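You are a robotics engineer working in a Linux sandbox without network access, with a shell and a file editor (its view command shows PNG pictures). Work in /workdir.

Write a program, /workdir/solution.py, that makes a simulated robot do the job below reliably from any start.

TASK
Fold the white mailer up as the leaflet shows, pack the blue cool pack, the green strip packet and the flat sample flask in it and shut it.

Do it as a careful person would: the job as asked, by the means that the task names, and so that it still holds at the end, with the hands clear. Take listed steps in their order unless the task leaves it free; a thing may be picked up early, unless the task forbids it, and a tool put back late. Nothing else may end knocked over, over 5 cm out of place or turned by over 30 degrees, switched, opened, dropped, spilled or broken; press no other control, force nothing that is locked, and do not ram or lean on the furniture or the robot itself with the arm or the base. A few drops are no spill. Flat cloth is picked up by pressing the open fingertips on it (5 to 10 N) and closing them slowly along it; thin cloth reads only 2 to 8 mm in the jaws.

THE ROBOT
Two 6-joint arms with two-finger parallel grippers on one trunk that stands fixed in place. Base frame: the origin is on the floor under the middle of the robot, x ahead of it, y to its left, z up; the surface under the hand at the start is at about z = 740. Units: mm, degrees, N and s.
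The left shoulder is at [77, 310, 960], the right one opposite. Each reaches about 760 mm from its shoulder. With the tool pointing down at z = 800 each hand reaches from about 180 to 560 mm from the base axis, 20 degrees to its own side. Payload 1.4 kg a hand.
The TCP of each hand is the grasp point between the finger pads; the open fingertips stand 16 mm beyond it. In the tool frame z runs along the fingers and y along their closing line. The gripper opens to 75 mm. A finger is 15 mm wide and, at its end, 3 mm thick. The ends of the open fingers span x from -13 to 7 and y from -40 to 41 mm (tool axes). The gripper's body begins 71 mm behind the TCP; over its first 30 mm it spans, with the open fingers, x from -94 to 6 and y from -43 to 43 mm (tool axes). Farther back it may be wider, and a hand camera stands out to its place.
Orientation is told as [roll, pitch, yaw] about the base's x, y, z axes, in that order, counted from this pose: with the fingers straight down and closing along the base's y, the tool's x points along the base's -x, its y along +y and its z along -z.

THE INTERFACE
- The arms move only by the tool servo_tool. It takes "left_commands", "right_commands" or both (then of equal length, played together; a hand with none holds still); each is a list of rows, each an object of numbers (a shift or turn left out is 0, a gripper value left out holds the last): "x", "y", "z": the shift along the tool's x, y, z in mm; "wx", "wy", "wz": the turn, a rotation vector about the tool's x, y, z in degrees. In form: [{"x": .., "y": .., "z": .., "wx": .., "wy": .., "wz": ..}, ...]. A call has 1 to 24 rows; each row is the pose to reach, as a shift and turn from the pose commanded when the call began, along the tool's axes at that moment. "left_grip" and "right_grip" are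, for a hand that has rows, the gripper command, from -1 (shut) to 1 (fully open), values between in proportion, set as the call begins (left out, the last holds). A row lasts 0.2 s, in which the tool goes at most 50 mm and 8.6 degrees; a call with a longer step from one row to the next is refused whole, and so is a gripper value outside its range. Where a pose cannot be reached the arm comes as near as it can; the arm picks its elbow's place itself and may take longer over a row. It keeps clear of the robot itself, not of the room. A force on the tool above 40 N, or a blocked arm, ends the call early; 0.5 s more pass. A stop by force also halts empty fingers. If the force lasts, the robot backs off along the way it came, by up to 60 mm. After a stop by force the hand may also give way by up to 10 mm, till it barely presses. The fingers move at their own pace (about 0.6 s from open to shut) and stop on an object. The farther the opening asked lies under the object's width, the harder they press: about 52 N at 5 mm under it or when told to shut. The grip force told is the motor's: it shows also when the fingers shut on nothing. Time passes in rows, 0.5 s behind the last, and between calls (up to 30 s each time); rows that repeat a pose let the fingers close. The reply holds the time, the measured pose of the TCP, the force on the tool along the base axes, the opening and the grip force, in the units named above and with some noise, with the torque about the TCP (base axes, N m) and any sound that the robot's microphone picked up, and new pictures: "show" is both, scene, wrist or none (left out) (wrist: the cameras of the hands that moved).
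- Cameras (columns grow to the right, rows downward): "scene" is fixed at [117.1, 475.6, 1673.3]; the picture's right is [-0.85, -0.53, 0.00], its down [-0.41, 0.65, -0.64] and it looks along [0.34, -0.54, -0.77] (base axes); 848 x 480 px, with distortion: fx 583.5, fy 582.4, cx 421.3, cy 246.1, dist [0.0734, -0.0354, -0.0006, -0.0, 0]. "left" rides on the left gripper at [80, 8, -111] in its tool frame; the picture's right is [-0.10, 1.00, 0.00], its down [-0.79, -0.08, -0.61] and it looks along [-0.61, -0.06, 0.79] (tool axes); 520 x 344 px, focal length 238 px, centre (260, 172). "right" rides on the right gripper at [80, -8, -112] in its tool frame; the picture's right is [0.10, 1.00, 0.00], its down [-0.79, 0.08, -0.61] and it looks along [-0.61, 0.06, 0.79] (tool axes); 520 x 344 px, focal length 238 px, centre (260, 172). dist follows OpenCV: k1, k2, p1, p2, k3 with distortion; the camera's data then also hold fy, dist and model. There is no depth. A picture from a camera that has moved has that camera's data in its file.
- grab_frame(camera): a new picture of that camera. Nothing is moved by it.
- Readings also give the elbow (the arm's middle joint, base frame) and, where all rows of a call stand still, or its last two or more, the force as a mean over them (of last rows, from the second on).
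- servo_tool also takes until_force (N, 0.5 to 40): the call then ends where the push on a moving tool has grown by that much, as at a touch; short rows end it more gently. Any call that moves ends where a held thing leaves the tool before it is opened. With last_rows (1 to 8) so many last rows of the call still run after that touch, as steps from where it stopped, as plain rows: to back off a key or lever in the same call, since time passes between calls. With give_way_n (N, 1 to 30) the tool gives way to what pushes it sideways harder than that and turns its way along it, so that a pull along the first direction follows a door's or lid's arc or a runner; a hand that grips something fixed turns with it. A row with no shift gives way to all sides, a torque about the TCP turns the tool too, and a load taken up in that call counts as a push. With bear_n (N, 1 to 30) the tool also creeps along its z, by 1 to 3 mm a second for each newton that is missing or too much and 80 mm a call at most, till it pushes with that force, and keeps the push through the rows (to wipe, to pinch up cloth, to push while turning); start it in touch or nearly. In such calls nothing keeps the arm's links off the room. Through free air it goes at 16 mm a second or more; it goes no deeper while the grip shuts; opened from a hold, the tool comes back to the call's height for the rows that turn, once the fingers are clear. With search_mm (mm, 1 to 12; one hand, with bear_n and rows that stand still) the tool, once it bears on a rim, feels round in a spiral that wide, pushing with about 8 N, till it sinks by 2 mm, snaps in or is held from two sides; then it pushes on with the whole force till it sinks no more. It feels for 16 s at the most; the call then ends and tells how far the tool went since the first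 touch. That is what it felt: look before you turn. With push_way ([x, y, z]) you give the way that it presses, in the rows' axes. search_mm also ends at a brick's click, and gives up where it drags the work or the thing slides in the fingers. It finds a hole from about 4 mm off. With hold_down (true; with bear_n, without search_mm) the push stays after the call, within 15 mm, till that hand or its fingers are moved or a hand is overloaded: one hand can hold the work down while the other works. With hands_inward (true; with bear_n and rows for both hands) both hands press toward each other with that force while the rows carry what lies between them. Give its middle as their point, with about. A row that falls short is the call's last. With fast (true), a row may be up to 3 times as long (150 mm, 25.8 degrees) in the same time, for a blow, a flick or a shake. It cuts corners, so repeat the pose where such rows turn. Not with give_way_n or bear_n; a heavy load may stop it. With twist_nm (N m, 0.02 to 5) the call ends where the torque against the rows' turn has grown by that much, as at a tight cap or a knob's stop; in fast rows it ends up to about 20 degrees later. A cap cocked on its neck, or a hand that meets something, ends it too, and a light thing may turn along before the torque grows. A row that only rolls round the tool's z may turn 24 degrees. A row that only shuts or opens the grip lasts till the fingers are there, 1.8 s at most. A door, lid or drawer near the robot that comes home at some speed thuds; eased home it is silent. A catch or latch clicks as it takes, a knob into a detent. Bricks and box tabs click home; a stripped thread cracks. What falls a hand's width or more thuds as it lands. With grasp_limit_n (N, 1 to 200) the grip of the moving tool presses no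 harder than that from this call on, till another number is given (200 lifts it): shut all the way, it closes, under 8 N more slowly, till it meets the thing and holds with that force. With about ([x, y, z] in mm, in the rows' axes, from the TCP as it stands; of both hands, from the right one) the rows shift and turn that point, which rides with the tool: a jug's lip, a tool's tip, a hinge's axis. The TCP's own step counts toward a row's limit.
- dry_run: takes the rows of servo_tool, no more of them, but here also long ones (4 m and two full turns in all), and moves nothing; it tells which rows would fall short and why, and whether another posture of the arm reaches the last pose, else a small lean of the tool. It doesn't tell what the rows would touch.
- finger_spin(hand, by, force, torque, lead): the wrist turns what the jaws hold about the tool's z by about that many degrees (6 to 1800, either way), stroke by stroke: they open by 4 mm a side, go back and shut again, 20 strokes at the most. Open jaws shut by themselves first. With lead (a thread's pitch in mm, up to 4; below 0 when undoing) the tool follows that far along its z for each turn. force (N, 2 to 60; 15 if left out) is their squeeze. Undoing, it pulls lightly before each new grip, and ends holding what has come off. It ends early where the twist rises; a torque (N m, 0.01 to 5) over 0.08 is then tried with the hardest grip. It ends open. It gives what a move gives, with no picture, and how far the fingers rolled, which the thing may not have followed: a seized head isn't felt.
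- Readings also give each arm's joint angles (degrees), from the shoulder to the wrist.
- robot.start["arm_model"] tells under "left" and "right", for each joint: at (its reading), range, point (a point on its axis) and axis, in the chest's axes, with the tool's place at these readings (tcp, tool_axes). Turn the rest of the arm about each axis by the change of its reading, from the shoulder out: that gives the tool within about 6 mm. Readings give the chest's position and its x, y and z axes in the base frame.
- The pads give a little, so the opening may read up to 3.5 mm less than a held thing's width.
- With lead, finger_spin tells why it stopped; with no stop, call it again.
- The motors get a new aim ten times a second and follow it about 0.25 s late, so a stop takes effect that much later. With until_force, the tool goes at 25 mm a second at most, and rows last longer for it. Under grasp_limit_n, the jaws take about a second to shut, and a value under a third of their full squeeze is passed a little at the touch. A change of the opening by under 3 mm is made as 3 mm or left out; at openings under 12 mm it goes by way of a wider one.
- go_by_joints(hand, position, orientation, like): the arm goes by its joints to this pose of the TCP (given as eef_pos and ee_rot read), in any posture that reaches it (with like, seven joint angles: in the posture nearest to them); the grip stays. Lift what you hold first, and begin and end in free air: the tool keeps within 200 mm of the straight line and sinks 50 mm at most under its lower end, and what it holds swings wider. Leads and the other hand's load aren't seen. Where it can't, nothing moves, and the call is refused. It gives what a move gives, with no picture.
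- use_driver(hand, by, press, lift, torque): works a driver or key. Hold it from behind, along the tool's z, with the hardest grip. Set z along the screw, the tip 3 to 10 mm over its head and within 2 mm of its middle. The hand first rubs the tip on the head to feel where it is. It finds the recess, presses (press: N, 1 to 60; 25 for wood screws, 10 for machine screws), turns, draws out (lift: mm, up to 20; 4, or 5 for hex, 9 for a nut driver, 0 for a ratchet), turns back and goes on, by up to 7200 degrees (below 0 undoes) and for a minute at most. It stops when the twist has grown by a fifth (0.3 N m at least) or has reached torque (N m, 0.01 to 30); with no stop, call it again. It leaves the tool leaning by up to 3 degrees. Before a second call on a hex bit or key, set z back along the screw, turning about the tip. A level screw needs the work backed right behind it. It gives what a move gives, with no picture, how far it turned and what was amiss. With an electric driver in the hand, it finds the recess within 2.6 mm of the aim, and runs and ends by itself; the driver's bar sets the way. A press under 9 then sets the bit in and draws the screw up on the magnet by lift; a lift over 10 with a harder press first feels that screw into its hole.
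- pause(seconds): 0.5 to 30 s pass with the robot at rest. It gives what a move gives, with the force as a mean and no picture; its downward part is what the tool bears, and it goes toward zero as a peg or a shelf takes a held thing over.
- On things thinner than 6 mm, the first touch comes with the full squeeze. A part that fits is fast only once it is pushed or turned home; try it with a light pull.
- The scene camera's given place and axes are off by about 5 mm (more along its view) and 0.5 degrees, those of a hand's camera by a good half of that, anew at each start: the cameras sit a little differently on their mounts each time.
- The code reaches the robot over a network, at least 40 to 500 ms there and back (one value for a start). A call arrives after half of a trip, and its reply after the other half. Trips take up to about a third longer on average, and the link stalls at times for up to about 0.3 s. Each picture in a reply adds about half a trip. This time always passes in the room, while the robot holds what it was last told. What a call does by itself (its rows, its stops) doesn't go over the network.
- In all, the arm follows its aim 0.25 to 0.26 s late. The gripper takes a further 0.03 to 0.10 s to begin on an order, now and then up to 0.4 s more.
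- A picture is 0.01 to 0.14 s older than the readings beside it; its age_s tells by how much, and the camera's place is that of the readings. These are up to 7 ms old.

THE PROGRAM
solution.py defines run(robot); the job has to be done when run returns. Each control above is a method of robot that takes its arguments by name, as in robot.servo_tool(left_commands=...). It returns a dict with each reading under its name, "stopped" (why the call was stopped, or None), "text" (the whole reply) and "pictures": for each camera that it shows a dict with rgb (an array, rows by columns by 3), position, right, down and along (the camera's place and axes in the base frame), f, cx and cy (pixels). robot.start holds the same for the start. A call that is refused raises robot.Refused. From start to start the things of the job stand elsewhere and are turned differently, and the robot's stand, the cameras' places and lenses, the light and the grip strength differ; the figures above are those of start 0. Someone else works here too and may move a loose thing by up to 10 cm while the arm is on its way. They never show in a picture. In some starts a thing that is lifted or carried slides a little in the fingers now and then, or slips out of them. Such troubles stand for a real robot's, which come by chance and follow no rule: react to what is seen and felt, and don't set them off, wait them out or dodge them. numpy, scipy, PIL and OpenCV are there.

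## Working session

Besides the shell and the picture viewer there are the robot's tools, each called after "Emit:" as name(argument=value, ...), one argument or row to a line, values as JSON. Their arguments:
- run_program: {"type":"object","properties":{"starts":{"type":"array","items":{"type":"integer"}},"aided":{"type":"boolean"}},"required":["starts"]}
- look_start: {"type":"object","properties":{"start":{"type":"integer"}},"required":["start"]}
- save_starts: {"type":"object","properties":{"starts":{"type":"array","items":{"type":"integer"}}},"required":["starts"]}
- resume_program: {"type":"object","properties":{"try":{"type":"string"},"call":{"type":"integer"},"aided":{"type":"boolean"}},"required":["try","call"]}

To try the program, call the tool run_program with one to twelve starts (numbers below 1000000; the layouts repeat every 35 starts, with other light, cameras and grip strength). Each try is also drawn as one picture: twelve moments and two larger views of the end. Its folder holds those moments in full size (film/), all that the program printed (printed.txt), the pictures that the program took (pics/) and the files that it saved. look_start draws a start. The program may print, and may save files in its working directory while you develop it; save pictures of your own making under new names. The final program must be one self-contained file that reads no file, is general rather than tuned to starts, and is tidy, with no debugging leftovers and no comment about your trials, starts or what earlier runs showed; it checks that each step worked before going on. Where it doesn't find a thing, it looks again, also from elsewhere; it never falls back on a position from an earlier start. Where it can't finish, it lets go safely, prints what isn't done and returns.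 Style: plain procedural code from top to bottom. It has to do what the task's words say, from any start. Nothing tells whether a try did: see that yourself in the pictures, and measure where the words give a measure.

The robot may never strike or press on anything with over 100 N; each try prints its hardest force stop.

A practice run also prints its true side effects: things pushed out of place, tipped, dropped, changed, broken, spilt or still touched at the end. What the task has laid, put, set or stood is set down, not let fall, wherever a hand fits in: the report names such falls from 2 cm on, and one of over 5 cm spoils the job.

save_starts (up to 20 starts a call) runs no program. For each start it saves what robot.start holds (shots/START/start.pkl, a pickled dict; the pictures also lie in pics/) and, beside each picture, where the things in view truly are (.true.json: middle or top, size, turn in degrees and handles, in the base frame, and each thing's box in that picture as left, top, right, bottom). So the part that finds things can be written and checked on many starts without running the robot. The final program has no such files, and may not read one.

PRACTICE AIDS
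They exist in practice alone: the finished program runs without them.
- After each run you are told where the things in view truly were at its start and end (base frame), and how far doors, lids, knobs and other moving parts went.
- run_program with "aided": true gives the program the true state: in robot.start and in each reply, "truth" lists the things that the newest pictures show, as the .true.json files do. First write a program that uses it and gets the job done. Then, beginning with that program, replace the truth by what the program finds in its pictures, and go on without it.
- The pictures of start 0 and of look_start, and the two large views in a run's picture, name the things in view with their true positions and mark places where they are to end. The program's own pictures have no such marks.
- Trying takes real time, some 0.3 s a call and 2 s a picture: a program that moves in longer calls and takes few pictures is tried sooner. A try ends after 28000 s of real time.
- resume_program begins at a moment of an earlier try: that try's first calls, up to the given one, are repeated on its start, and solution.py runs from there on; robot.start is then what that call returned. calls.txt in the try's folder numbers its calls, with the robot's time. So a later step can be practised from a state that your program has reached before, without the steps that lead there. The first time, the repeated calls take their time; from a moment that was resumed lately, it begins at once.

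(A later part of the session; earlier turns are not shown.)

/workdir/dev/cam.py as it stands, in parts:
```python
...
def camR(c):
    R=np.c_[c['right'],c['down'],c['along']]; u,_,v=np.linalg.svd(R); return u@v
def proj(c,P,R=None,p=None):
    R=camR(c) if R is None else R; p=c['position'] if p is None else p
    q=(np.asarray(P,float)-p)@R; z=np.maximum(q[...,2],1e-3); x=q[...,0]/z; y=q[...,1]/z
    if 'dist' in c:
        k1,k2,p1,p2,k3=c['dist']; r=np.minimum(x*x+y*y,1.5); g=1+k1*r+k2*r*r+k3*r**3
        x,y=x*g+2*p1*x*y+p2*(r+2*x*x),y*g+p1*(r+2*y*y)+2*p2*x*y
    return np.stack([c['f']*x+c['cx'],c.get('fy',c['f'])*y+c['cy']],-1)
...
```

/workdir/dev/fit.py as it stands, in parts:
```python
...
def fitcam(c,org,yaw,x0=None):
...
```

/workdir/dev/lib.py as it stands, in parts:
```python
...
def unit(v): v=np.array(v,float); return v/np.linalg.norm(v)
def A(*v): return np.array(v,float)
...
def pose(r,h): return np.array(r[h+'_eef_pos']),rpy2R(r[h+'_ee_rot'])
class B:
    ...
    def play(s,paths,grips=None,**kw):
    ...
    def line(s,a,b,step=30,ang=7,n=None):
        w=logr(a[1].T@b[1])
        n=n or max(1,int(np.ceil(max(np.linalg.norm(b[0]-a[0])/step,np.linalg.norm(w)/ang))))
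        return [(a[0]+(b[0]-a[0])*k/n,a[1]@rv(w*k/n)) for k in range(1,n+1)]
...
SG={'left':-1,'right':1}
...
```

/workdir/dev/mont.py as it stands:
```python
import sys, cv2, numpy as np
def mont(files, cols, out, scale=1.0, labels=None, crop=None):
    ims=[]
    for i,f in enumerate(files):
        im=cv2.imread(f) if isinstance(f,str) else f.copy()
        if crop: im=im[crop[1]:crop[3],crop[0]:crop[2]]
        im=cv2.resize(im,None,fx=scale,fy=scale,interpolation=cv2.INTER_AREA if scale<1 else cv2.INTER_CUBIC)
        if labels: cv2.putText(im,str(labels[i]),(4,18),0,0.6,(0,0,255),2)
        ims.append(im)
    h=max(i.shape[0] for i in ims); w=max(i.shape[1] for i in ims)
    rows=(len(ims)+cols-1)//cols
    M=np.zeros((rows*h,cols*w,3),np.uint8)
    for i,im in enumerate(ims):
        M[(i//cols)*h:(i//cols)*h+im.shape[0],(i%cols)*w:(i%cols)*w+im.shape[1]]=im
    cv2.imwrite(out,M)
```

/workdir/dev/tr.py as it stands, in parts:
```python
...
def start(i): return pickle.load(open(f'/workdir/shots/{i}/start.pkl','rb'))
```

View /workdir/dev/z.png

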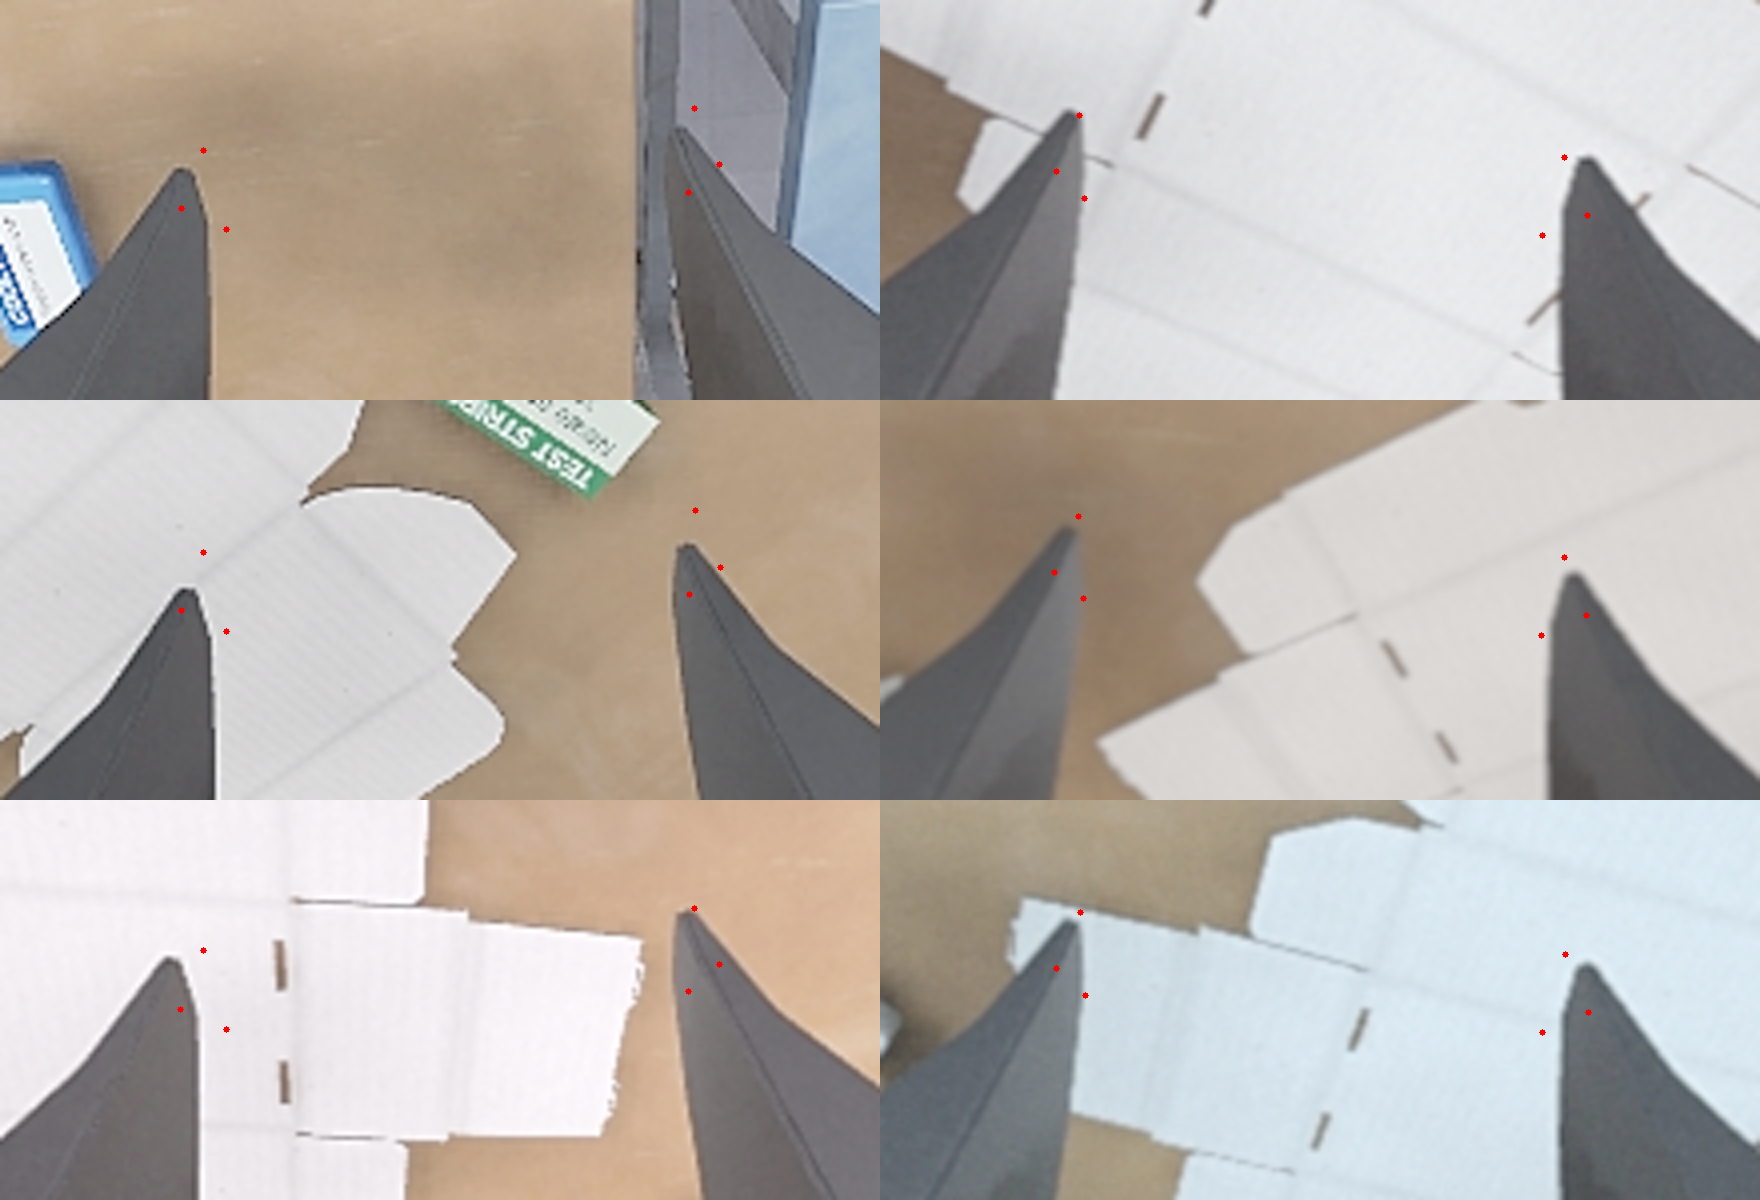

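```bash
cd /workdir/dev; python3 -c "
from mont import *
ims=[]
for f in ('001_right','012_right'):
    im=cv2.imread('../runs/003_start27/pics/'+f+'.png')[120:344,50:470]
    im=cv2.resize((255*np.clip(im/130.,0,1)**.8).astype(np.uint8),None,fx=3.5,fy=3.5,interpolation=cv2.INTER_CUBIC)
    ims.append(im)
mont(ims,1,'z.png')
ims=[]
for f,b in (('../shots/2/pics/000_scene.png',(220,0,460,240)),('../shots/12/pics/000_scene.png',(280,40,520,280)),('../shots/18/pics/000_scene.png',(80,100,330,340))):
    im=cv2.imread(f)[b[1]:b[3],b[0]:b[2]]
    ims.append(cv2.resize((255*np.clip(im/160.,0,1)**.8).astype(np.uint8),None,fx=2.6,fy=2.6,interpolation=cv2.INTER_CUBIC))
mont(ims,3,'z2.png')
"
```

```text
(no output)
```

View /workdir/dev/z.png

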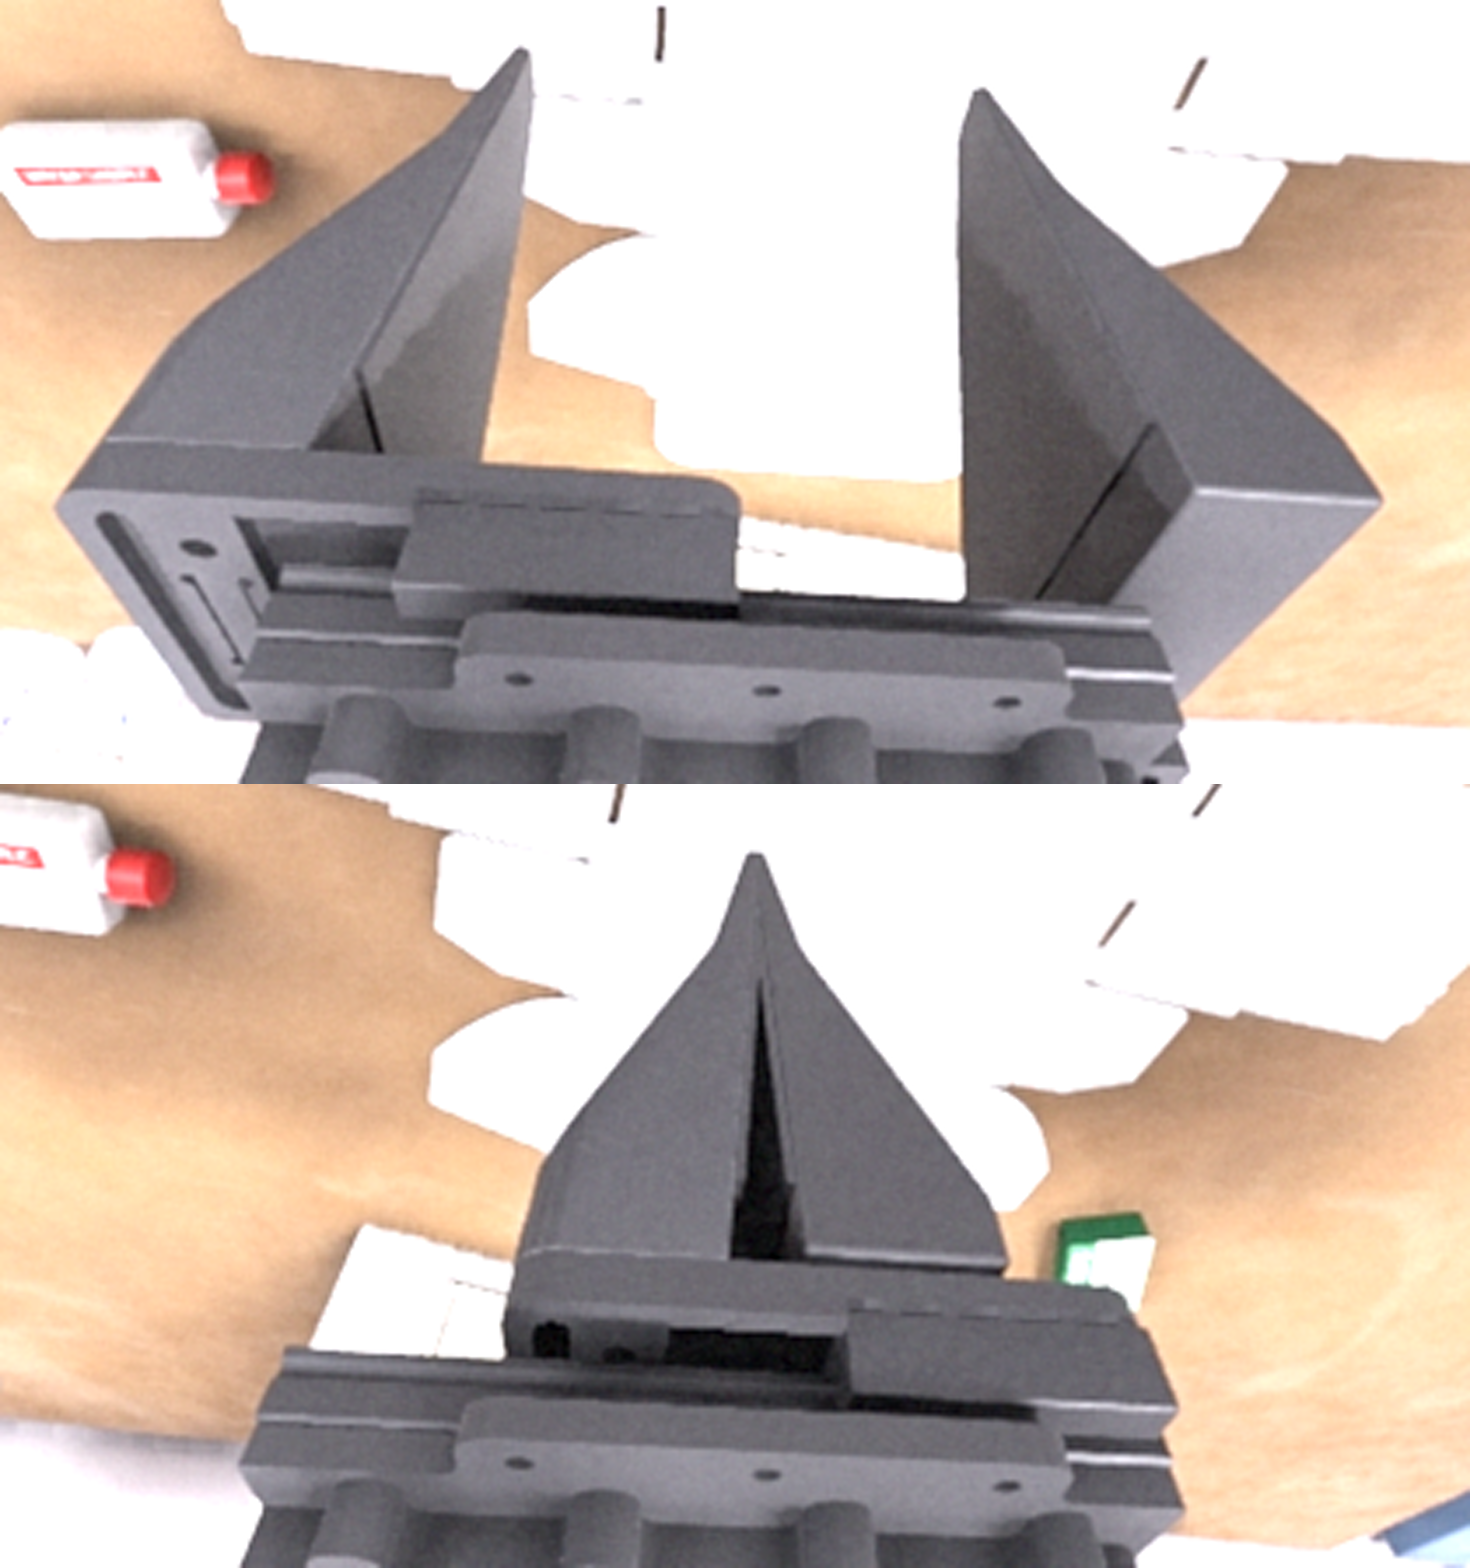

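View /workdir/dev/z2.png

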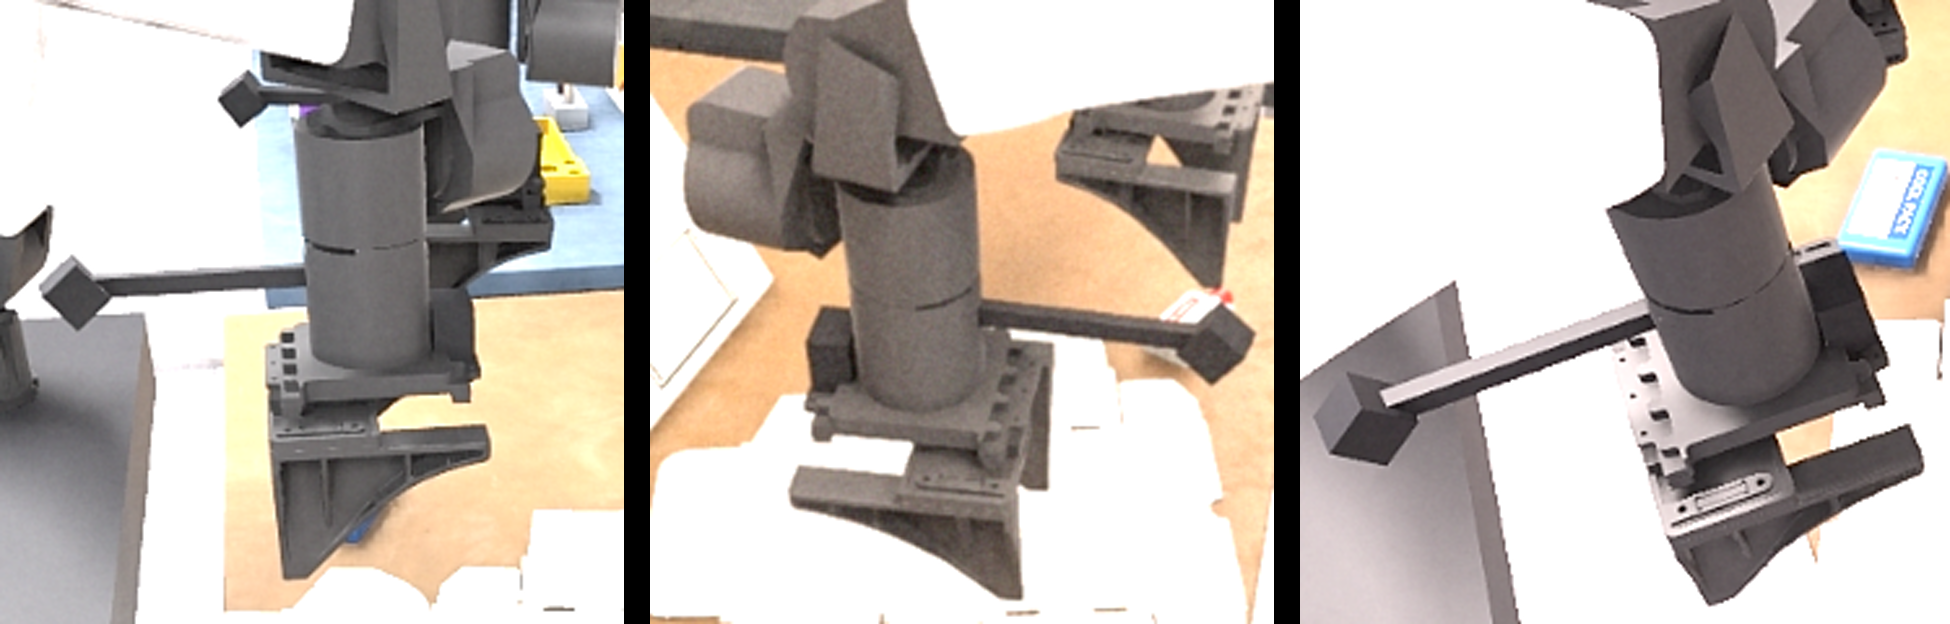

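```bash
cd /workdir/dev; cat > e4.py <<'E'
from lib import *; from cam import *; from tr import *
s=start(27); c=s['pictures']['right']; p,R=pose(s,'right'); cp=R.T@(c['position']-p); cR=R.T@camR(c)
def ray(u,v): 
    if v>784: v-=784
    u=(u+.5)/3.5-.5+50; v=(v+.5)/3.5-.5+120
    return unit(cR@A((u-260)/c['f'],(v-172)/c['f'],1))
def tri(a,b,dy):
    r1,r2=ray(*a),ray(*b); o1=cp; o2=cp+A(0,dy,0)
    t=np.linalg.lstsq(np.c_[r1,-r2],o2-o1,rcond=None)[0]; return o1+t[0]*r1,o2+t[1]*r2
for n,a,b,dy in [('tipL',(521,48),(751,853),-37.5),('tipR',(981,89),(760,853),37.5),('kneeL',(443,133),(718,943),-37.5),('kneeR',(1062,192),(800,948),37.5),('shR',(1338,435),(989,1196),37.5),('topR',(1382,500),(1008,1263),37.5),('topRin',(1195,490),(806,1253),37.5),('topL',(106,440),(523,1250),-37.5),('plateL',(55,503),(505,1305),-37.5),('armL',(738,495),(1126,1295),-37.5)]:
    print(n,*tri(a,b,dy))
for n,a,y in [('farR',(961,140),37.5),('farR',(958,250),38.5),('farR',(966,598),41),('farL',(533,95),-37.5),('farL',(525,190),-38.5),('farL',(481,460),-40)]:
    r=ray(*a); print(n,cp+r*(y-cp[1])/r[1])
E
python3 e4.py
```

```text
tipL [ 11.2 -36.1   8.4] [ 11.1 -36.1   8.3]
tipR [10.7 40.5  8.9] [10.8 40.5  9. ]
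kneeL [ 12.2 -41.1 -18.2] [ 11.8 -41.1 -18.5]
kneeR [ 11.4  45.2 -19.5] [ 12.3  45.2 -18.9]
shR [ 11.7  62.3 -58.9] [ 11.8  62.3 -58.8]
topR [ 11.8  62.3 -66.4] [ 11.8  62.3 -66.4]
topRin [ 12.4  42.8 -66.9] [ 12.3  42.8 -67. ]
topL [  9.5 -58.4 -66.2] [  9.4 -58.4 -66.4]
plateL [  9.8 -58.8 -72.7] [ 10.  -58.8 -72.3]
armL [  9.4  -0.7 -68.2] [  9.6  -0.7 -67.8]
farR [ 4.  37.5  2.9]
farR [-10.7  38.5  -8.1]
farR [-47.8  41.  -48.2]
farL [ -6.  -37.5  21.5]
farL [-23.1 -38.5  14.3]
farL [-52.8 -40.  -25.3]
```

```bash
cd /workdir/dev; cat > calib.py <<'E'
from fit import *
FING=np.array([(6,37.6,16),(6,39.3,16),(6.8,43.1,-11.6),(6.8,60.3,-51.5)])
def mount(c,p,R,width=75.):
    """true place of the camera in the tool frame, from the outline of the open fingers"""
    g=cv2.GaussianBlur(c['rgb'].astype(np.float32).mean(2),(0,0),.6)
    cR=R.T@camR(c); cp=R.T@(c['position']-p); P=[];T=[]
    for s in (1,-1):
        F=FING+A(0,(width-75)/2,0)
        for a,b,n in ((F[0],F[1],1),(F[1],F[2],12),(F[2],F[3],16)):
            for t in (np.arange(n)+1)/(n+1): P.append((a+(b-a)*t)*A(1,s,1)); T.append(unit(b-a)*A(1,s,1)*s)
    P=np.array(P);T=np.array(T); x=np.zeros(3); f=lambda x,Q: proj(c,Q,cR,cp+x)
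    # coarse: both tips are the topmost dark spots near their nominal places
    tips=np.array([(6,s*(width/2+.9),16) for s in (1,-1)]); uv=[]
    for u,v in f(x,tips).astype(int):
        w=g[v-14:v+22,u-14:u+15]; dark=w<(np.percentile(w,10)+np.percentile(w,90))/2
        n,lab=cv2.connectedComponents(dark.astype(np.uint8)); k=np.bincount(lab[-1][lab[-1]>0]).argmax()
        yy,xx=np.nonzero(lab==k); uv.append((u-14+xx[yy<=yy.min()+1].mean(),v-14+yy.min()-.5))
    for it in range(3):
        J=np.stack([(f(x+e*.01,tips)-f(x,tips)).ravel()/.01 for e in np.eye(3)],1)
        x=x+np.linalg.solve(J.T@J+np.eye(3)*.02,J.T@(np.array(uv)-f(x,tips)).ravel()-.02*x)
    x0=x.copy()
    for w in (5,3,2):
        uv=f(x,P); t=f(x,P+T*.1)-uv; n=np.c_[t[:,1],-t[:,0]]; n/=np.linalg.norm(n,axis=1)[:,None]
        s=np.arange(-w-.5,w+.51,.25); X=uv[:,None]+n[:,None]*s[None,:,None]
        v=map_coordinates(g,[X[...,1],X[...,0]],order=1); gr=np.maximum(v[:,4:]-v[:,:-4],0)
        wt=np.maximum(gr-.6*gr.max(1,keepdims=True),0)+1e-9; d=(wt*s[2:-2]).sum(1)/wt.sum(1); ok=gr.max(1)>8
        J=np.stack([((f(x+e*.01,P)-uv)*n).sum(1)/.01 for e in np.eye(3)],1); dx=np.zeros(3)
        for it in range(5):
            q=ok/(1+((d-J@dx)/.7)**2)*np.where(abs(P[:,2]-16)<.01,6,1)
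            dx=np.linalg.solve(J.T@(J*q[:,None])+np.eye(3)*.05,J.T@(q*d)+.05*(x0-x))
        x=x+dx
    return x,x0,np.where(ok,d-J@dx,np.nan)
if __name__=='__main__':
    from tr import *
    np.set_printoptions(precision=2)
    for st in (27,21):
        L=pickle.load(open(f'../runs/004_start{st}/log.pkl','rb'))
        for hh in SG:
            X=[mount(c,*pose(s,h)) for n,h,c,s in L if h==hh]
            print(st,hh,np.median([x[0] for x in X],0),np.std([x[0] for x in X],0),np.median([x[1] for x in X],0),np.std([x[1] for x in X],0))
            print(np.round(np.nanmedian([x[2] for x in X],0),1)[::2])
    for h in SG:
        X=np.array([mount(start(i)['pictures'][h],*pose(start(i),h))[0] for i in range(35)]); print(h,np.median(X,0),np.std(X,0))
E
python3 calib.py
```

```text
27 left [-4.97  1.98  9.06] [0.66 0.56 0.35] [-4.18  1.98  7.66] [1.1  0.25 0.4 ]
[-0.4 -0.7 -0.5 -0.5 -0.2 -0.1  0.1  0.4  0.3  0.3  0.4  0.4  0.4  0.3 -1.6 -0.4 -0.3 -0.2 -0.1 -0.   0.1  0.3  0.2  0.3  0.2  0.2  0.2  0.1 -0. ]
27 right [-5.67 -1.68  7.85] [1.16 0.92 1.84] [-5.01 -1.91  6.56] [1.74 0.92 2.06]
[-0.3 -0.2 -0.1 -0.  -0.1  0.   0.2  0.3  0.1  0.1  0.1  0.  -0.1 -0.1 -0.3 -0.9 -0.8 -0.6 -0.4 -0.3 -0.1  0.3  0.5  0.4  0.4  0.5  0.5  0.5 -0.4]
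21 left [-3.19 -0.51  4.82] [1.45 0.79 2.46] [-3.   -0.57  4.3 ] [2.32 0.81 2.47]
[ 0.  -0.   0.1  0.1  0.2  0.3  0.5  0.2  0.1 -0.1 -0.1 -0.3 -0.5 -0.6 -1.8 -0.1 -0.1 -0.   0.  -0.   0.1  0.2  0.1  0.2  0.1  0.  -0.2 -0.3 -0.3]
21 right [-1.72 -0.99  7.89] [3.32 2.83 3.47] [-1.05 -0.68  6.61] [3.79 1.68 3.37]
[-0.2 -0.8 -0.6 -0.5 -0.3 -0.2  0.   0.3  0.2  0.3  0.2  0.3  0.2  0.1  0.2 -0.4 -0.3 -0.2 -0.   0.   0.2  0.4  0.3  0.3  0.1  0.1  0.2 -0.1 -0.8]
left [-1.46  1.59  3.45] [4.01 2.19 8.25]
right [-3.43  1.21  6.75] [2.74 2.24 3.56]
```

```bash
cd /workdir/dev; cat > ex.py <<'E'
from calib import *
ORDER=['front wall','back wall','lid','tuck flap']+[s+' '+n for s in('left','right') for n in('front ear','back ear','outer wall','wall top','inner wall','lid wing')]
SHORT=['F','B','Lid','Tk']+[s+n for s in 'lr' for n in('fe','be','O','T','I','W')]
class X(B):
    def __init__(s,robot):
        B.__init__(s,robot); s.f=open('log.txt','w'); s.dq={h:np.zeros(6) for h in SG}; s.mt={h:np.zeros(3) for h in SG}; s.upd(s.r); s.dz={h:0. for h in SG}
    def p(s,*a): print(*a,file=s.f,flush=True)
    def upd(s,r):
        T={t['name']:t for t in r.get('truth') or []}
        m=T.get('white mailer')
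        if m: s.org=A(m['centre'][0],m['centre'][1],740); s.yaw=m['yaw']; s.m=m
        return T
    def ang(s,tag='',cam='scene'):
        r=s.rb.grab_frame(camera=cam); s.n+=1; T=s.upd(r)
        s.p(f'[{s.n}] ANG {tag}',s.m['centre'],s.m['yaw'],'tilt',s.m['tilt'],' '.join(f"{k}={T['white mailer '+n]['now']:.0f}" for k,n in zip(SHORT,ORDER) if 'white mailer '+n in T and abs(T['white mailer '+n]['now'])>.5))
    def true(s,h):
        p,R=pose(s.r,h); p,R=fk(h,ik(h,p,R)[0]+s.dq[h]); return p,R
    def look(s,h,cal=False):
        r=s.rb.grab_frame(camera=h); s.n+=1; s.upd(r); c=r['pictures'][h]; p,R=pose(s.r,h)
        if cal: s.mt[h]=mount(c,p,R)[0]
        cp=R.T@(c['position']-p)+s.mt[h]; cR=R.T@camR(c); pt,Rt=s.true(h)
        c2=dict(c,position=pt+Rt@cp,right=Rt@cR[:,0],down=Rt@cR[:,1],along=Rt@cR[:,2])
        x,(Rc,pc),k,e,uv,ok=fitcam(c2,s.org,s.yaw)
        Rt=Rc@cR.T; pt2=pc-Rt@cp; s.dq[h]=ik(h,pt2,Rt)[0]-ik(h,p,R)[0]
        s.p(f'[{s.n}] look',h,k,'%.2f'%e,'shift',pt2-pt,'dq',s.dq[h],'mt',s.mt[h])
    def toB(s,P,R,tip=(0,0,16)):
        M=rz(s.yaw); return s.org+M@(A(*P)-R@A(*tip)),M@R
    def cmdof(s,h,pr):
        q,m=ik(h,*pr); q=q-s.dq[h]
        if m<1: s.p('LIMIT',h,q,m)
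        return fk(h,q)
    def tip(s,h,tip=(0,0,16)):
        p,R=s.true(h); return rz(s.yaw).T@(p+R@A(*tip)-s.org)
    def mv(s,h,way,tip=(0,0,16),grip=None,step=30,hold=0,**kw):
        path=[];a=s.cmd[h]
        for P,R in way:
            t=s.cmdof(h,s.toB(P,R,tip)); path+=s.line(a,t,step); a=t
        s.play({h:path+[a]*hold},None if grip is None else {h:grip},**kw)
        if s.r['stopped']: s.cmd[h]=pose(s.r,h); s.p('  stopped:',s.r['stopped'])
        snd=[l for l in s.r['text'].split('\n') if 'sound' in l or 'heard' in l]
        s.p(f'[{s.n}] {h} aim',A(*P),'tip',s.tip(h,tip),'F',rz(s.yaw).T@A(*s.r[h+'_ft_force']),'w',s.r[h+'_width'],*snd)
def T(z,x):
    z=unit(z); x=np.array(x,float); x=unit(x-z*(x@z)); return np.c_[x,np.cross(z,x),z]
def sind(a): return np.sin(np.radians(a))
def cosd(a): return np.cos(np.radians(a))
E
cat > ../solution.py <<'E'
import sys,os
sys.path.insert(0,'/workdir/dev')
from ex import *
def run(robot):
    b=X(robot)
    b.go(left=(A(300,380,950),R0),right=(A(300,-330,950),R0))
    RR=T((-.3,.2,-1),(.5,-1,0))
    b.mv('right',[((40,0,110),RR)]); b.look('right',True)
    b.mv('right',[((50,0,30),RR)],grip=-1,hold=2); b.look('right')
    for z in (10,5,0,-5,-10,-15): b.mv('right',[((50,0,z),RR)],step=5,hold=2)
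    b.look('right')
    RL=T((.45,0,-1),(0,-1,0))
    b.mv('left',[((-160,0,110),RL)]); b.look('left',True)
    b.mv('left',[((-238,0,30),RL)],grip=-1,hold=2); b.look('left')
    for z in (10,5,2,0,-2,-4,-6): b.mv('left',[((-238,0,z),RL)],step=5,hold=2)
    b.look('left')
    for x in (-232,-226,-220): b.mv('left',[((x,0,-4),RL)],step=3,hold=1)
    b.ang()
    for a in (5,10,20,30,45,60):
        b.mv('left',[((-168-52*cosd(a),0,56*sind(a)),RL)],step=3); b.ang(a,'left')
    b.ang()
    b.mv('left',[((-260,0,90),RL)],step=10); b.ang('rel')
E
```

```text
(no output)
```

Emit:
run_program(
  starts=[27],
  aided=true,
)

```text
start 27: the program ran to its end; ended at 43 s after 43 calls; force stops 0; side effects: kit box is still touched; picture: runs/005_start27/film.png
truly, at the start (base frame, mm): white mailer middle [361.0, 37.0, 741.0], turned -91.0 degrees; blue cool pack middle [421.0, 439.0, 748.0], turned 39.0 degrees; white mailer inside top [365.0, 37.0, 743.0], turned -91.0 degrees; green strip packet middle [592.0, 240.0, 748.0], turned -155.0 degrees; flat sample flask middle [461.0, -242.0, 750.0], turned 96.0 degrees; white mailer left inner wall middle [364.0, 236.0, 741.0], turned to 0.0 degrees (shut 90.0, open 0.0); white mailer right outer wall middle [359.0, -93.0, 741.0], turned to -0.0 degrees (shut 90.0, open 0.0); white mailer right front ear middle [275.0, -80.0, 741.0], turned to -0.0 degrees (shut 90.0, open 0.0); white mailer right wall top middle [359.0, -128.0, 741.0], turned to 0.0 degrees (shut 90.0, open 0.0); white mailer left wall top middle [363.0, 202.0, 741.0], turned to 0.0 degrees (shut 90.0, open 0.0); white mailer right inner wall middle [358.0, -162.0, 741.0], turned to 0.0 degrees (shut 90.0, open 0.0); white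 mailer left outer wall middle [363.0, 167.0, 741.0], turned to -0.0 degrees (shut 90.0, open 0.0); white mailer right back ear middle [443.0, -83.0, 741.0], turned to 0.0 degrees (shut 90.0, open 0.0); white mailer front wall middle [276.0, 38.0, 741.0], turned to 0.0 degrees (shut 90.0, open 0.0); white mailer left front ear middle [278.0, 157.0, 741.0], turned to -0.0 degrees (shut 90.0, open 0.0); white mailer left back ear middle [447.0, 155.0, 741.0], turned to 0.0 degrees (shut 90.0, open 0.0)
truly, at the end (base frame, mm): white mailer middle [361.0, 38.0, 741.0], turned -91.0 degrees; blue cool pack middle [421.0, 439.0, 748.0], turned 39.0 degrees; white mailer inside top [365.0, 38.0, 743.0], turned -91.0 degrees; green strip packet middle [592.0, 240.0, 748.0], turned -155.0 degrees; flat sample flask middle [461.0, -242.0, 750.0], turned 96.0 degrees; white mailer right outer wall middle [359.0, -92.0, 741.0], turned to 0.0 degrees (shut 90.0, open 0.0); white mailer back wall middle [447.0, 37.0, 741.0], turned to 0.0 degrees (shut 90.0, open 0.0); white mailer front wall middle [276.0, 39.0, 742.0], turned to 0.0 degrees (shut 90.0, open 0.0); white mailer left inner wall middle [364.0, 237.0, 743.0], turned to 1.1 degrees (shut 90.0, open 0.0); white mailer right back ear middle [444.0, -82.0, 742.0], turned to 0.0 degrees (shut 90.0, open 0.0); white mailer right front ear middle [276.0, -80.0, 742.0], turned to 0.0 degrees (shut 90.0, open 0.0); white mailer right wall top middle [359.0, -127.0, 742.0], turned to -0.0 degrees (shut 90.0, open 0.0); white mailer left wall top middle [363.0, 203.0, 742.0], turned to 0.9 degrees (shut 90.0, open 0.0); white mailer right inner wall middle [359.0, -161.0, 742.0], turned to -0.0 degrees (shut 90.0, open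 0.0); white mailer left outer wall middle [363.0, 168.0, 742.0], turned to 0.1 degrees (shut 90.0, open 0.0); white mailer lid middle [531.0, 35.0, 741.0], turned to -0.0 degrees (shut 90.0, open 0.0)
truly, parts that move: white mailer left inner wall turns from 90 (shut) to 0 (open) degrees: 0 at the start, 0 to 2.3 on the way, 1.1 at the end; white mailer right outer wall turns from 90 (shut) to 0 (open) degrees: -0 at the start, -0 to -0 on the way, 0 at the end; white mailer right front ear turns from 90 (shut) to 0 (open) degrees: -0 at the start, -0 to -0 on the way, 0 at the end; white mailer right wall top turns from 90 (shut) to 0 (open) degrees: 0 at the start, 0 to 0 on the way, -0 at the end; white mailer left wall top turns from 90 (shut) to 0 (open) degrees: 0 at the start, 0 to 2.5 on the way, 0.9 at the end; white mailer right inner wall turns from 90 (shut) to 0 (open) degrees: 0 at the start, 0 to 0 on the way, -0 at the end; white mailer left outer wall turns from 90 (shut) to 0 (open) degrees: -0 at the start, -0 to 2.9 on the way, 0.1 at the end; white mailer right back ear turns from 90 (shut) to 0 (open) degrees: 0 at the start, 0 to 0 on the way, 0 at the end
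```

```bash
cd /workdir/runs; d=$(ls -d */ | tail -1); cat $d/log.txt
```

```text
[2] right aim [ 40.   0. 110.] tip [ 44.6  -1.6 110.7] F [ 1.7 -1.6 -0.3] w 74.9
[3] look right 207 0.17 shift [-4.   0.6  3.2] dq [ 0.8 -1.7  1.9 -1.4  1.1  0.9] mt [-5.4 -2.   8.2]
[4] right aim [50.  0. 30.] tip [47.5  3.5 35.8] F [ 0.9 -0.4  0.3] w 0.0
[5] look right 164 0.28 shift [-0.6  0.4 -0.5] dq [ 0.9 -1.7  2.1 -1.6  1.1  0.9] mt [-5.4 -2.   8.2]
[6] right aim [50.  0. 10.] tip [47.5  1.9 14.5] F [-0.7 -0.4  0.3] w 0.0
[7] right aim [50.  0.  5.] tip [48.2  2.1  9.3] F [-0.3  0.1  0.2] w 0.0
[8] right aim [50.  0.  0.] tip [47.8  2.3  8.3] F [0.7 0.2 2.5] w 0.0
[9] right aim [50.  0. -5.] tip [47.7  2.2  7.9] F [ 2.2 -1.3  5.8] w 0.0
[10] right aim [ 50.   0. -10.] tip [47.8  2.2  7.5] F [ 3.3 -1.8  9.1] w 0.0
[11] right aim [ 50.   0. -15.] tip [47.6  2.   7.3] F [ 4.6 -1.9 11.3] w 0.0
[12] look right 149 0.26 shift [ 0.4 -0.5  0.5] dq [ 0.8 -1.8  2.1 -1.5  1.1  0.9] mt [-5.4 -2.   8.2]
[13] left aim [-160.    0.  110.] tip [-164.4   -2.3  111.4] F [-0.8 -0.5  0.8] w 74.9
[14] look left 203 0.22 shift [-1.   2.5  4. ] dq [ 0.   2.4 -4.1  5.3  0.8 -0.5] mt [-5.2  1.8  9.2]
[15] left aim [-238.    0.   30.] tip [-237.7    3.    34.4] F [0.2 1.5 1.1] w 0.0
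[16] look left 162 0.14 shift [-0.6 -5.   3.3] dq [ 0.7  1.7 -3.8  5.5  0.5 -0.1] mt [-5.2  1.8  9.2]
[17] left aim [-238.    0.   10.] tip [-238.7    2.3   14.5] F [ 0.8 -0.2  1.4] w 0.0
[18] left aim [-238.    0.    5.] tip [-238.3    2.     9.6] F [ 0.2 -0.2  0.2] w 0.0
[19] left aim [-238.    0.    2.] tip [-237.8    1.5    5.4] F [-0.3 -1.1  0.7] w 0.0
[20] left aim [-238.    0.    0.] tip [-238.     1.7    3.9] F [ 0.3 -1.2  0.9] w 0.0
[21] left aim [-238.    0.   -2.] tip [-238.     1.9    3.1] F [ 0.2 -0.4  3.8] w 0.0
[22] left aim [-238.    0.   -4.] tip [-238.4    2.     2.9] F [0.4 0.  4.4] w 0.0
[23] left aim [-238.    0.   -6.] tip [-238.4    2.     2.6] F [-0.2 -0.9  5. ] w 0.0
[24] look left 151 0.17 shift [-0.5  1.1  2.4] dq [ 0.5  1.3 -3.8  6.   0.4 -0.3] mt [-5.2  1.8  9.2]
[25] left aim [-232.    0.   -4.] tip [-236.3    1.5    5.1] F [-1.5 -0.2  3.3] w 0.0
[26] left aim [-226.    0.   -4.] tip [-235.3    1.7    5.1] F [-4.7 -0.1  7.6] w 0.0
[27] left aim [-220.    0.   -4.] tip [-234.8    1.8    4.9] F [-6.2 -0.2  9.6] w 0.0
[28] ANG  [361.0, 38.0, 741.0] -91.0 tilt 0 
[29] left aim [-219.8    0.     4.9] tip [-228.6    2.7    5.9] F [-3.2  1.8  4.2] w 0.0
[30] ANG 5 [361.0, 38.0, 741.0] -91.0 tilt 0 
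[31] left aim [-219.2    0.     9.7] tip [-228.5    2.4    6.3] F [-3.1  1.4  1.6] w 0.0
[32] ANG 10 [361.0, 38.0, 741.0] -91.0 tilt 0 
[33] left aim [-216.9    0.    19.2] tip [-228.5    2.1   13.5] F [-3.1  0.8 -1.2] w 0.0
[34] ANG 20 [361.0, 38.0, 741.0] -91.0 tilt 0 lO=2 lT=1 lI=1
[35] left aim [-213.    0.   28.] tip [-227.1    1.9   20.4] F [-3.6  0.4 -0.8] w 0.0
[36] ANG 30 [361.0, 38.0, 741.0] -91.0 tilt 0 lT=1 lI=1
[37] left aim [-204.8    0.    39.6] tip [-209.     0.5   34.5] F [-0.3 -0.1 -1.6] w 0.0
[38] ANG 45 [361.0, 38.0, 741.0] -91.0 tilt 0 lT=1 lI=1
[39] left aim [-194.     0.    48.5] tip [-197.2   -0.1   42.6] F [ 0.7  0.4 -1.4] w 0.0
[40] ANG 60 [361.0, 38.0, 741.0] -91.0 tilt 0 lT=1 lI=1
[41] ANG  [361.0, 38.0, 741.0] -91.0 tilt 0 lT=1 lI=1
[42] left aim [-260.    0.   90.] tip [-257.5   -4.    84.4] F [ 0.6  0.5 -0.5] w 0.0
[43] ANG rel [361.0, 38.0, 741.0] -91.0 tilt 0 lT=1 lI=1
```

```bash
cd /workdir/dev; python3 - <<'E'
s=open('ex.py').read()
s=s.replace('''    def __init__(s,robot):
        B.__init__(s,robot); s.f=open('log.txt','w'); s.dq={h:np.zeros(6) for h in SG}; s.mt={h:np.zeros(3) for h in SG}; s.upd(s.r); s.dz={h:0. for h in SG}
    def p(s,*a): print(*a,file=s.f,flush=True)
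''','''    def __init__(s,robot,res=None):
        s.f=open('log.txt','w'); s.rb=robot; s.log=[]
        if res:
            import glob
            s.__dict__.update(pickle.load(open(glob.glob(f'/workdir/runs/{res[0]}*')[0]+f'/st/{res[1]}.pkl','rb')))
        else:
            B.__init__(s,robot); s.dq={h:np.zeros(6) for h in SG}; s.mt={h:np.zeros(3) for h in SG}; s.upd(s.r)
        os.makedirs('st',exist_ok=True)
    def p(s,*a):
        print(*a,file=s.f,flush=True)
        d={k:v for k,v in s.__dict__.items() if k not in('f','rb','log')}; d['r']={k:v for k,v in s.r.items() if k!='pictures'}
        pickle.dump(d,open(f'st/{s.n}.pkl','wb'))
''').replace("s.mt[h]=mount(c,p,R)[0]","s.mt[h]=mount(c,p,R)[0]+A(1,0,-2.5)")
open('ex.py','w').write(s)
E
cat > ../solution.py <<'E'
import sys,os
sys.path.insert(0,'/workdir/dev')
from ex import *
def run(robot):
    b=X(robot)
    b.go(left=(A(300,380,950),R0),right=(A(300,-330,950),R0))
    RR=T((-.3,.2,-1),(.5,-1,0))
    b.mv('right',[((40,0,110),RR)]); b.look('right',True)
    b.mv('right',[((60,0,30),RR)],grip=-1,hold=2); b.look('right')
    b.mv('right',[((60,0,-25),RR)],step=8,hold=2)
    RL=T((.6,0,-1),(0,-1,0))
    b.mv('left',[((-160,0,110),RL)]); b.look('left',True)
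    b.mv('left',[((-234,0,20),RL)],grip=-1,hold=2); b.look('left')
    b.mv('left',[((-234,0,-3),RL)],step=5,hold=2)
    for x in (-222,-212): b.mv('left',[((x,0,-2),RL)],step=3,hold=1)
    for a in (10,20,30,45,60,75,90,105,120):
        b.mv('left',[((-168-44*cosd(a),0,50*sind(a)),RL)],step=3); b.ang(a,'left')
    b.ang()
    b.mv('left',[((-220,0,120),RL)],step=10); b.ang('rel')
E
```

```text
(no output)
```

Emit:
run_program(
  starts=[27],
  aided=true,
)

```text
start 27: the program ran to its end; ended at 34 s after 34 calls; force stops 0; side effects: kit box is still touched; picture: runs/006_start27/film.png
truly, at the start (base frame, mm): white mailer middle [361.0, 37.0, 741.0], turned -91.0 degrees; blue cool pack middle [421.0, 439.0, 748.0], turned 39.0 degrees; white mailer inside top [365.0, 37.0, 743.0], turned -91.0 degrees; green strip packet middle [592.0, 240.0, 748.0], turned -155.0 degrees; flat sample flask middle [461.0, -242.0, 750.0], turned 96.0 degrees; white mailer left inner wall middle [364.0, 236.0, 741.0], turned to 0.0 degrees (shut 90.0, open 0.0); white mailer right outer wall middle [359.0, -93.0, 741.0], turned to -0.0 degrees (shut 90.0, open 0.0); white mailer right front ear middle [275.0, -80.0, 741.0], turned to -0.0 degrees (shut 90.0, open 0.0); white mailer right wall top middle [359.0, -128.0, 741.0], turned to 0.0 degrees (shut 90.0, open 0.0); white mailer left wall top middle [363.0, 202.0, 741.0], turned to 0.0 degrees (shut 90.0, open 0.0); white mailer right inner wall middle [358.0, -162.0, 741.0], turned to 0.0 degrees (shut 90.0, open 0.0); white mailer left outer wall middle [363.0, 167.0, 741.0], turned to -0.0 degrees (shut 90.0, open 0.0); white mailer right back ear middle [443.0, -83.0, 741.0],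 turned to 0.0 degrees (shut 90.0, open 0.0); white mailer front wall middle [276.0, 38.0, 741.0], turned to 0.0 degrees (shut 90.0, open 0.0); white mailer left front ear middle [278.0, 157.0, 741.0], turned to -0.0 degrees (shut 90.0, open 0.0); white mailer left back ear middle [447.0, 155.0, 741.0], turned to 0.0 degrees (shut 90.0, open 0.0)
truly, at the end (base frame, mm): white mailer middle [361.0, 38.0, 741.0], turned -91.0 degrees; blue cool pack middle [421.0, 439.0, 748.0], turned 39.0 degrees; white mailer inside top [365.0, 38.0, 743.0], turned -91.0 degrees; green strip packet middle [592.0, 240.0, 748.0], turned -155.0 degrees; white mailer right outer wall middle [359.0, -92.0, 741.0], turned to 0.0 degrees (shut 90.0, open 0.0); white mailer right back ear middle [444.0, -82.0, 742.0], turned to 0.0 degrees (shut 90.0, open 0.0); white mailer right front ear middle [275.0, -80.0, 742.0], turned to 0.0 degrees (shut 90.0, open 0.0); white mailer right wall top middle [359.0, -127.0, 741.0], turned to -0.0 degrees (shut 90.0, open 0.0); white mailer front wall middle [276.0, 39.0, 742.0], turned to 0.0 degrees (shut 90.0, open 0.0); white mailer back wall middle [447.0, 37.0, 741.0], turned to 0.0 degrees (shut 90.0, open 0.0); white mailer left inner wall middle [364.0, 237.0, 742.0], turned to 0.0 degrees (shut 90.0, open 0.0); white mailer left wall top middle [363.0, 202.0, 742.0], turned to 0.0 degrees (shut 90.0, open 0.0); white mailer right inner wall middle [358.0, -161.0, 742.0], turned to -0.0 degrees (shut 90.0, open 0.0); white mailer left outer wall middle [363.0, 168.0, 741.0], turned to -0.0 degrees (shut 90.0, open 0.0); white mailer right lid wing middle [529.0, -75.0, 741.0], turned to 0.0 degrees (shut 90.0, open 0.0); white mailer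 lid middle [531.0, 35.0, 741.0], turned to -0.0 degrees (shut 90.0, open 0.0)
truly, parts that move: white mailer left inner wall turns from 90 (shut) to 0 (open) degrees: 0 at the start, 0 to 0 on the way, 0 at the end; white mailer right outer wall turns from 90 (shut) to 0 (open) degrees: -0 at the start, -0 to -0 on the way, 0 at the end; white mailer right front ear turns from 90 (shut) to 0 (open) degrees: -0 at the start, -0 to -0 on the way, 0 at the end; white mailer right wall top turns from 90 (shut) to 0 (open) degrees: 0 at the start, 0 to 0 on the way, -0 at the end; white mailer left wall top turns from 90 (shut) to 0 (open) degrees: 0 at the start, 0 to 0 on the way, 0 at the end; white mailer right inner wall turns from 90 (shut) to 0 (open) degrees: 0 at the start, 0 to 0 on the way, -0 at the end; white mailer left outer wall turns from 90 (shut) to 0 (open) degrees: -0 at the start, -0 to -0 on the way, -0 at the end; white mailer right back ear turns from 90 (shut) to 0 (open) degrees: 0 at the start, 0 to 0 on the way, 0 at the end
```

```bash
cd /workdir/runs; d=$(ls -d */ | tail -1); cat $d/log.txt
```

```text
[2] right aim [ 40.   0. 110.] tip [ 44.7  -1.8 111.2] F [ 0.7 -0.4  0.3] w 74.9
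[3] look right 208 0.21 shift [-2.2  1.5  1.2] dq [ 0.7 -1.2  1.6 -1.5  1.1  0.8] mt [-4.4 -1.8  5.7]
[4] right aim [60.  0. 30.] tip [58.5  2.6 35.1] F [ 0.8 -0.3  0.3] w 0.0
[5] look right 169 0.22 shift [-0.9  1.3  0.4] dq [ 0.9 -1.2  1.5 -1.5  1.2  1. ] mt [-4.4 -1.8  5.7]
[6] right aim [ 60.   0. -25.] tip [56.2  0.4  5.1] F [ 4.9 -4.1 17.6] w 0.0
[7] left aim [-160.    0.  110.] tip [-164.2   -1.6  111.4] F [-0.1 -0.5 -0.1] w 74.9
[8] look left 208 0.24 shift [0.8 1.  2.5] dq [ 0.2  2.7 -4.2  5.   0.8 -0.3] mt [-4.3  2.   7. ]
[9] left aim [-234.    0.   20.] tip [-234.3    2.6   22.6] F [-0.1 -0.4  0.8] w 0.0
[10] look left 166 0.14 shift [-0.1 -5.   4. ] dq [ 0.9  1.9 -3.9  5.1  0.4  0.2] mt [-4.3  2.   7. ]
[11] left aim [-234.    0.   -3.] tip [-232.9    3.9    2.2] F [-0.6  0.1  3.2] w 0.0
[12] left aim [-222.    0.   -2.] tip [-229.2    4.3    2.1] F [-3.4  0.7  2.4] w 0.0
[13] left aim [-212.    0.   -2.] tip [-227.3    4.5    1.9] F [-5.7 -0.7  5.6] w 0.0
[14] left aim [-211.3    0.     8.7] tip [-227.     4.1    3.5] F [-5.3  1.   0.8] w 0.0
[15] ANG 10 [361.0, 37.0, 741.0] -91.0 tilt 0 
[16] left aim [-209.3    0.    17.1] tip [-213.2    0.3   12.6] F [-0.4  2.3 -0.2] w 0.0
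[17] ANG 20 [361.0, 37.0, 741.0] -91.0 tilt 0 
[18] left aim [-206.1    0.    25. ] tip [-210.7    0.5   20.5] F [-1.9  1.   0.6] w 0.0
[19] ANG 30 [361.0, 38.0, 741.0] -91.0 tilt 0 
[20] left aim [-199.1    0.    35.4] tip [-203.5    0.9   29.8] F [ 0.8 -1.1 -0.7] w 0.0
[21] ANG 45 [361.0, 38.0, 741.0] -91.0 tilt 0 
[22] left aim [-190.     0.    43.3] tip [-193.4    1.6   38.6] F [-0.6  1.3 -1.7] w 0.0
[23] ANG 60 [361.0, 38.0, 741.0] -91.0 tilt 0 
[24] left aim [-179.4    0.    48.3] tip [-183.4    1.2   44. ] F [-0.5  0.7 -0.2] w 0.0
[25] ANG 75 [361.0, 38.0, 741.0] -91.0 tilt 0 
[26] left aim [-168.    0.   50.] tip [-171.    -0.7   47.1] F [-0.2  0.8 -0.8] w 0.0
[27] ANG 90 [361.0, 38.0, 741.0] -91.0 tilt 0 
[28] left aim [-156.6    0.    48.3] tip [-159.8    0.2   46.1] F [0.2 1.3 0.7] w 0.0
[29] ANG 105 [361.0, 38.0, 741.0] -91.0 tilt 0 
[30] left aim [-146.     0.    43.3] tip [-147.9    1.8   43.9] F [0.1 0.6 0.6] w 0.0
[31] ANG 120 [361.0, 38.0, 741.0] -91.0 tilt 0 
[32] ANG  [361.0, 38.0, 741.0] -91.0 tilt 0 
[33] left aim [-220.    0.  120.] tip [-218.5   -4.   114. ] F [-0.1 -1.1 -0.9] w 0.0
[34] ANG rel [361.0, 38.0, 741.0] -91.0 tilt 0 
```

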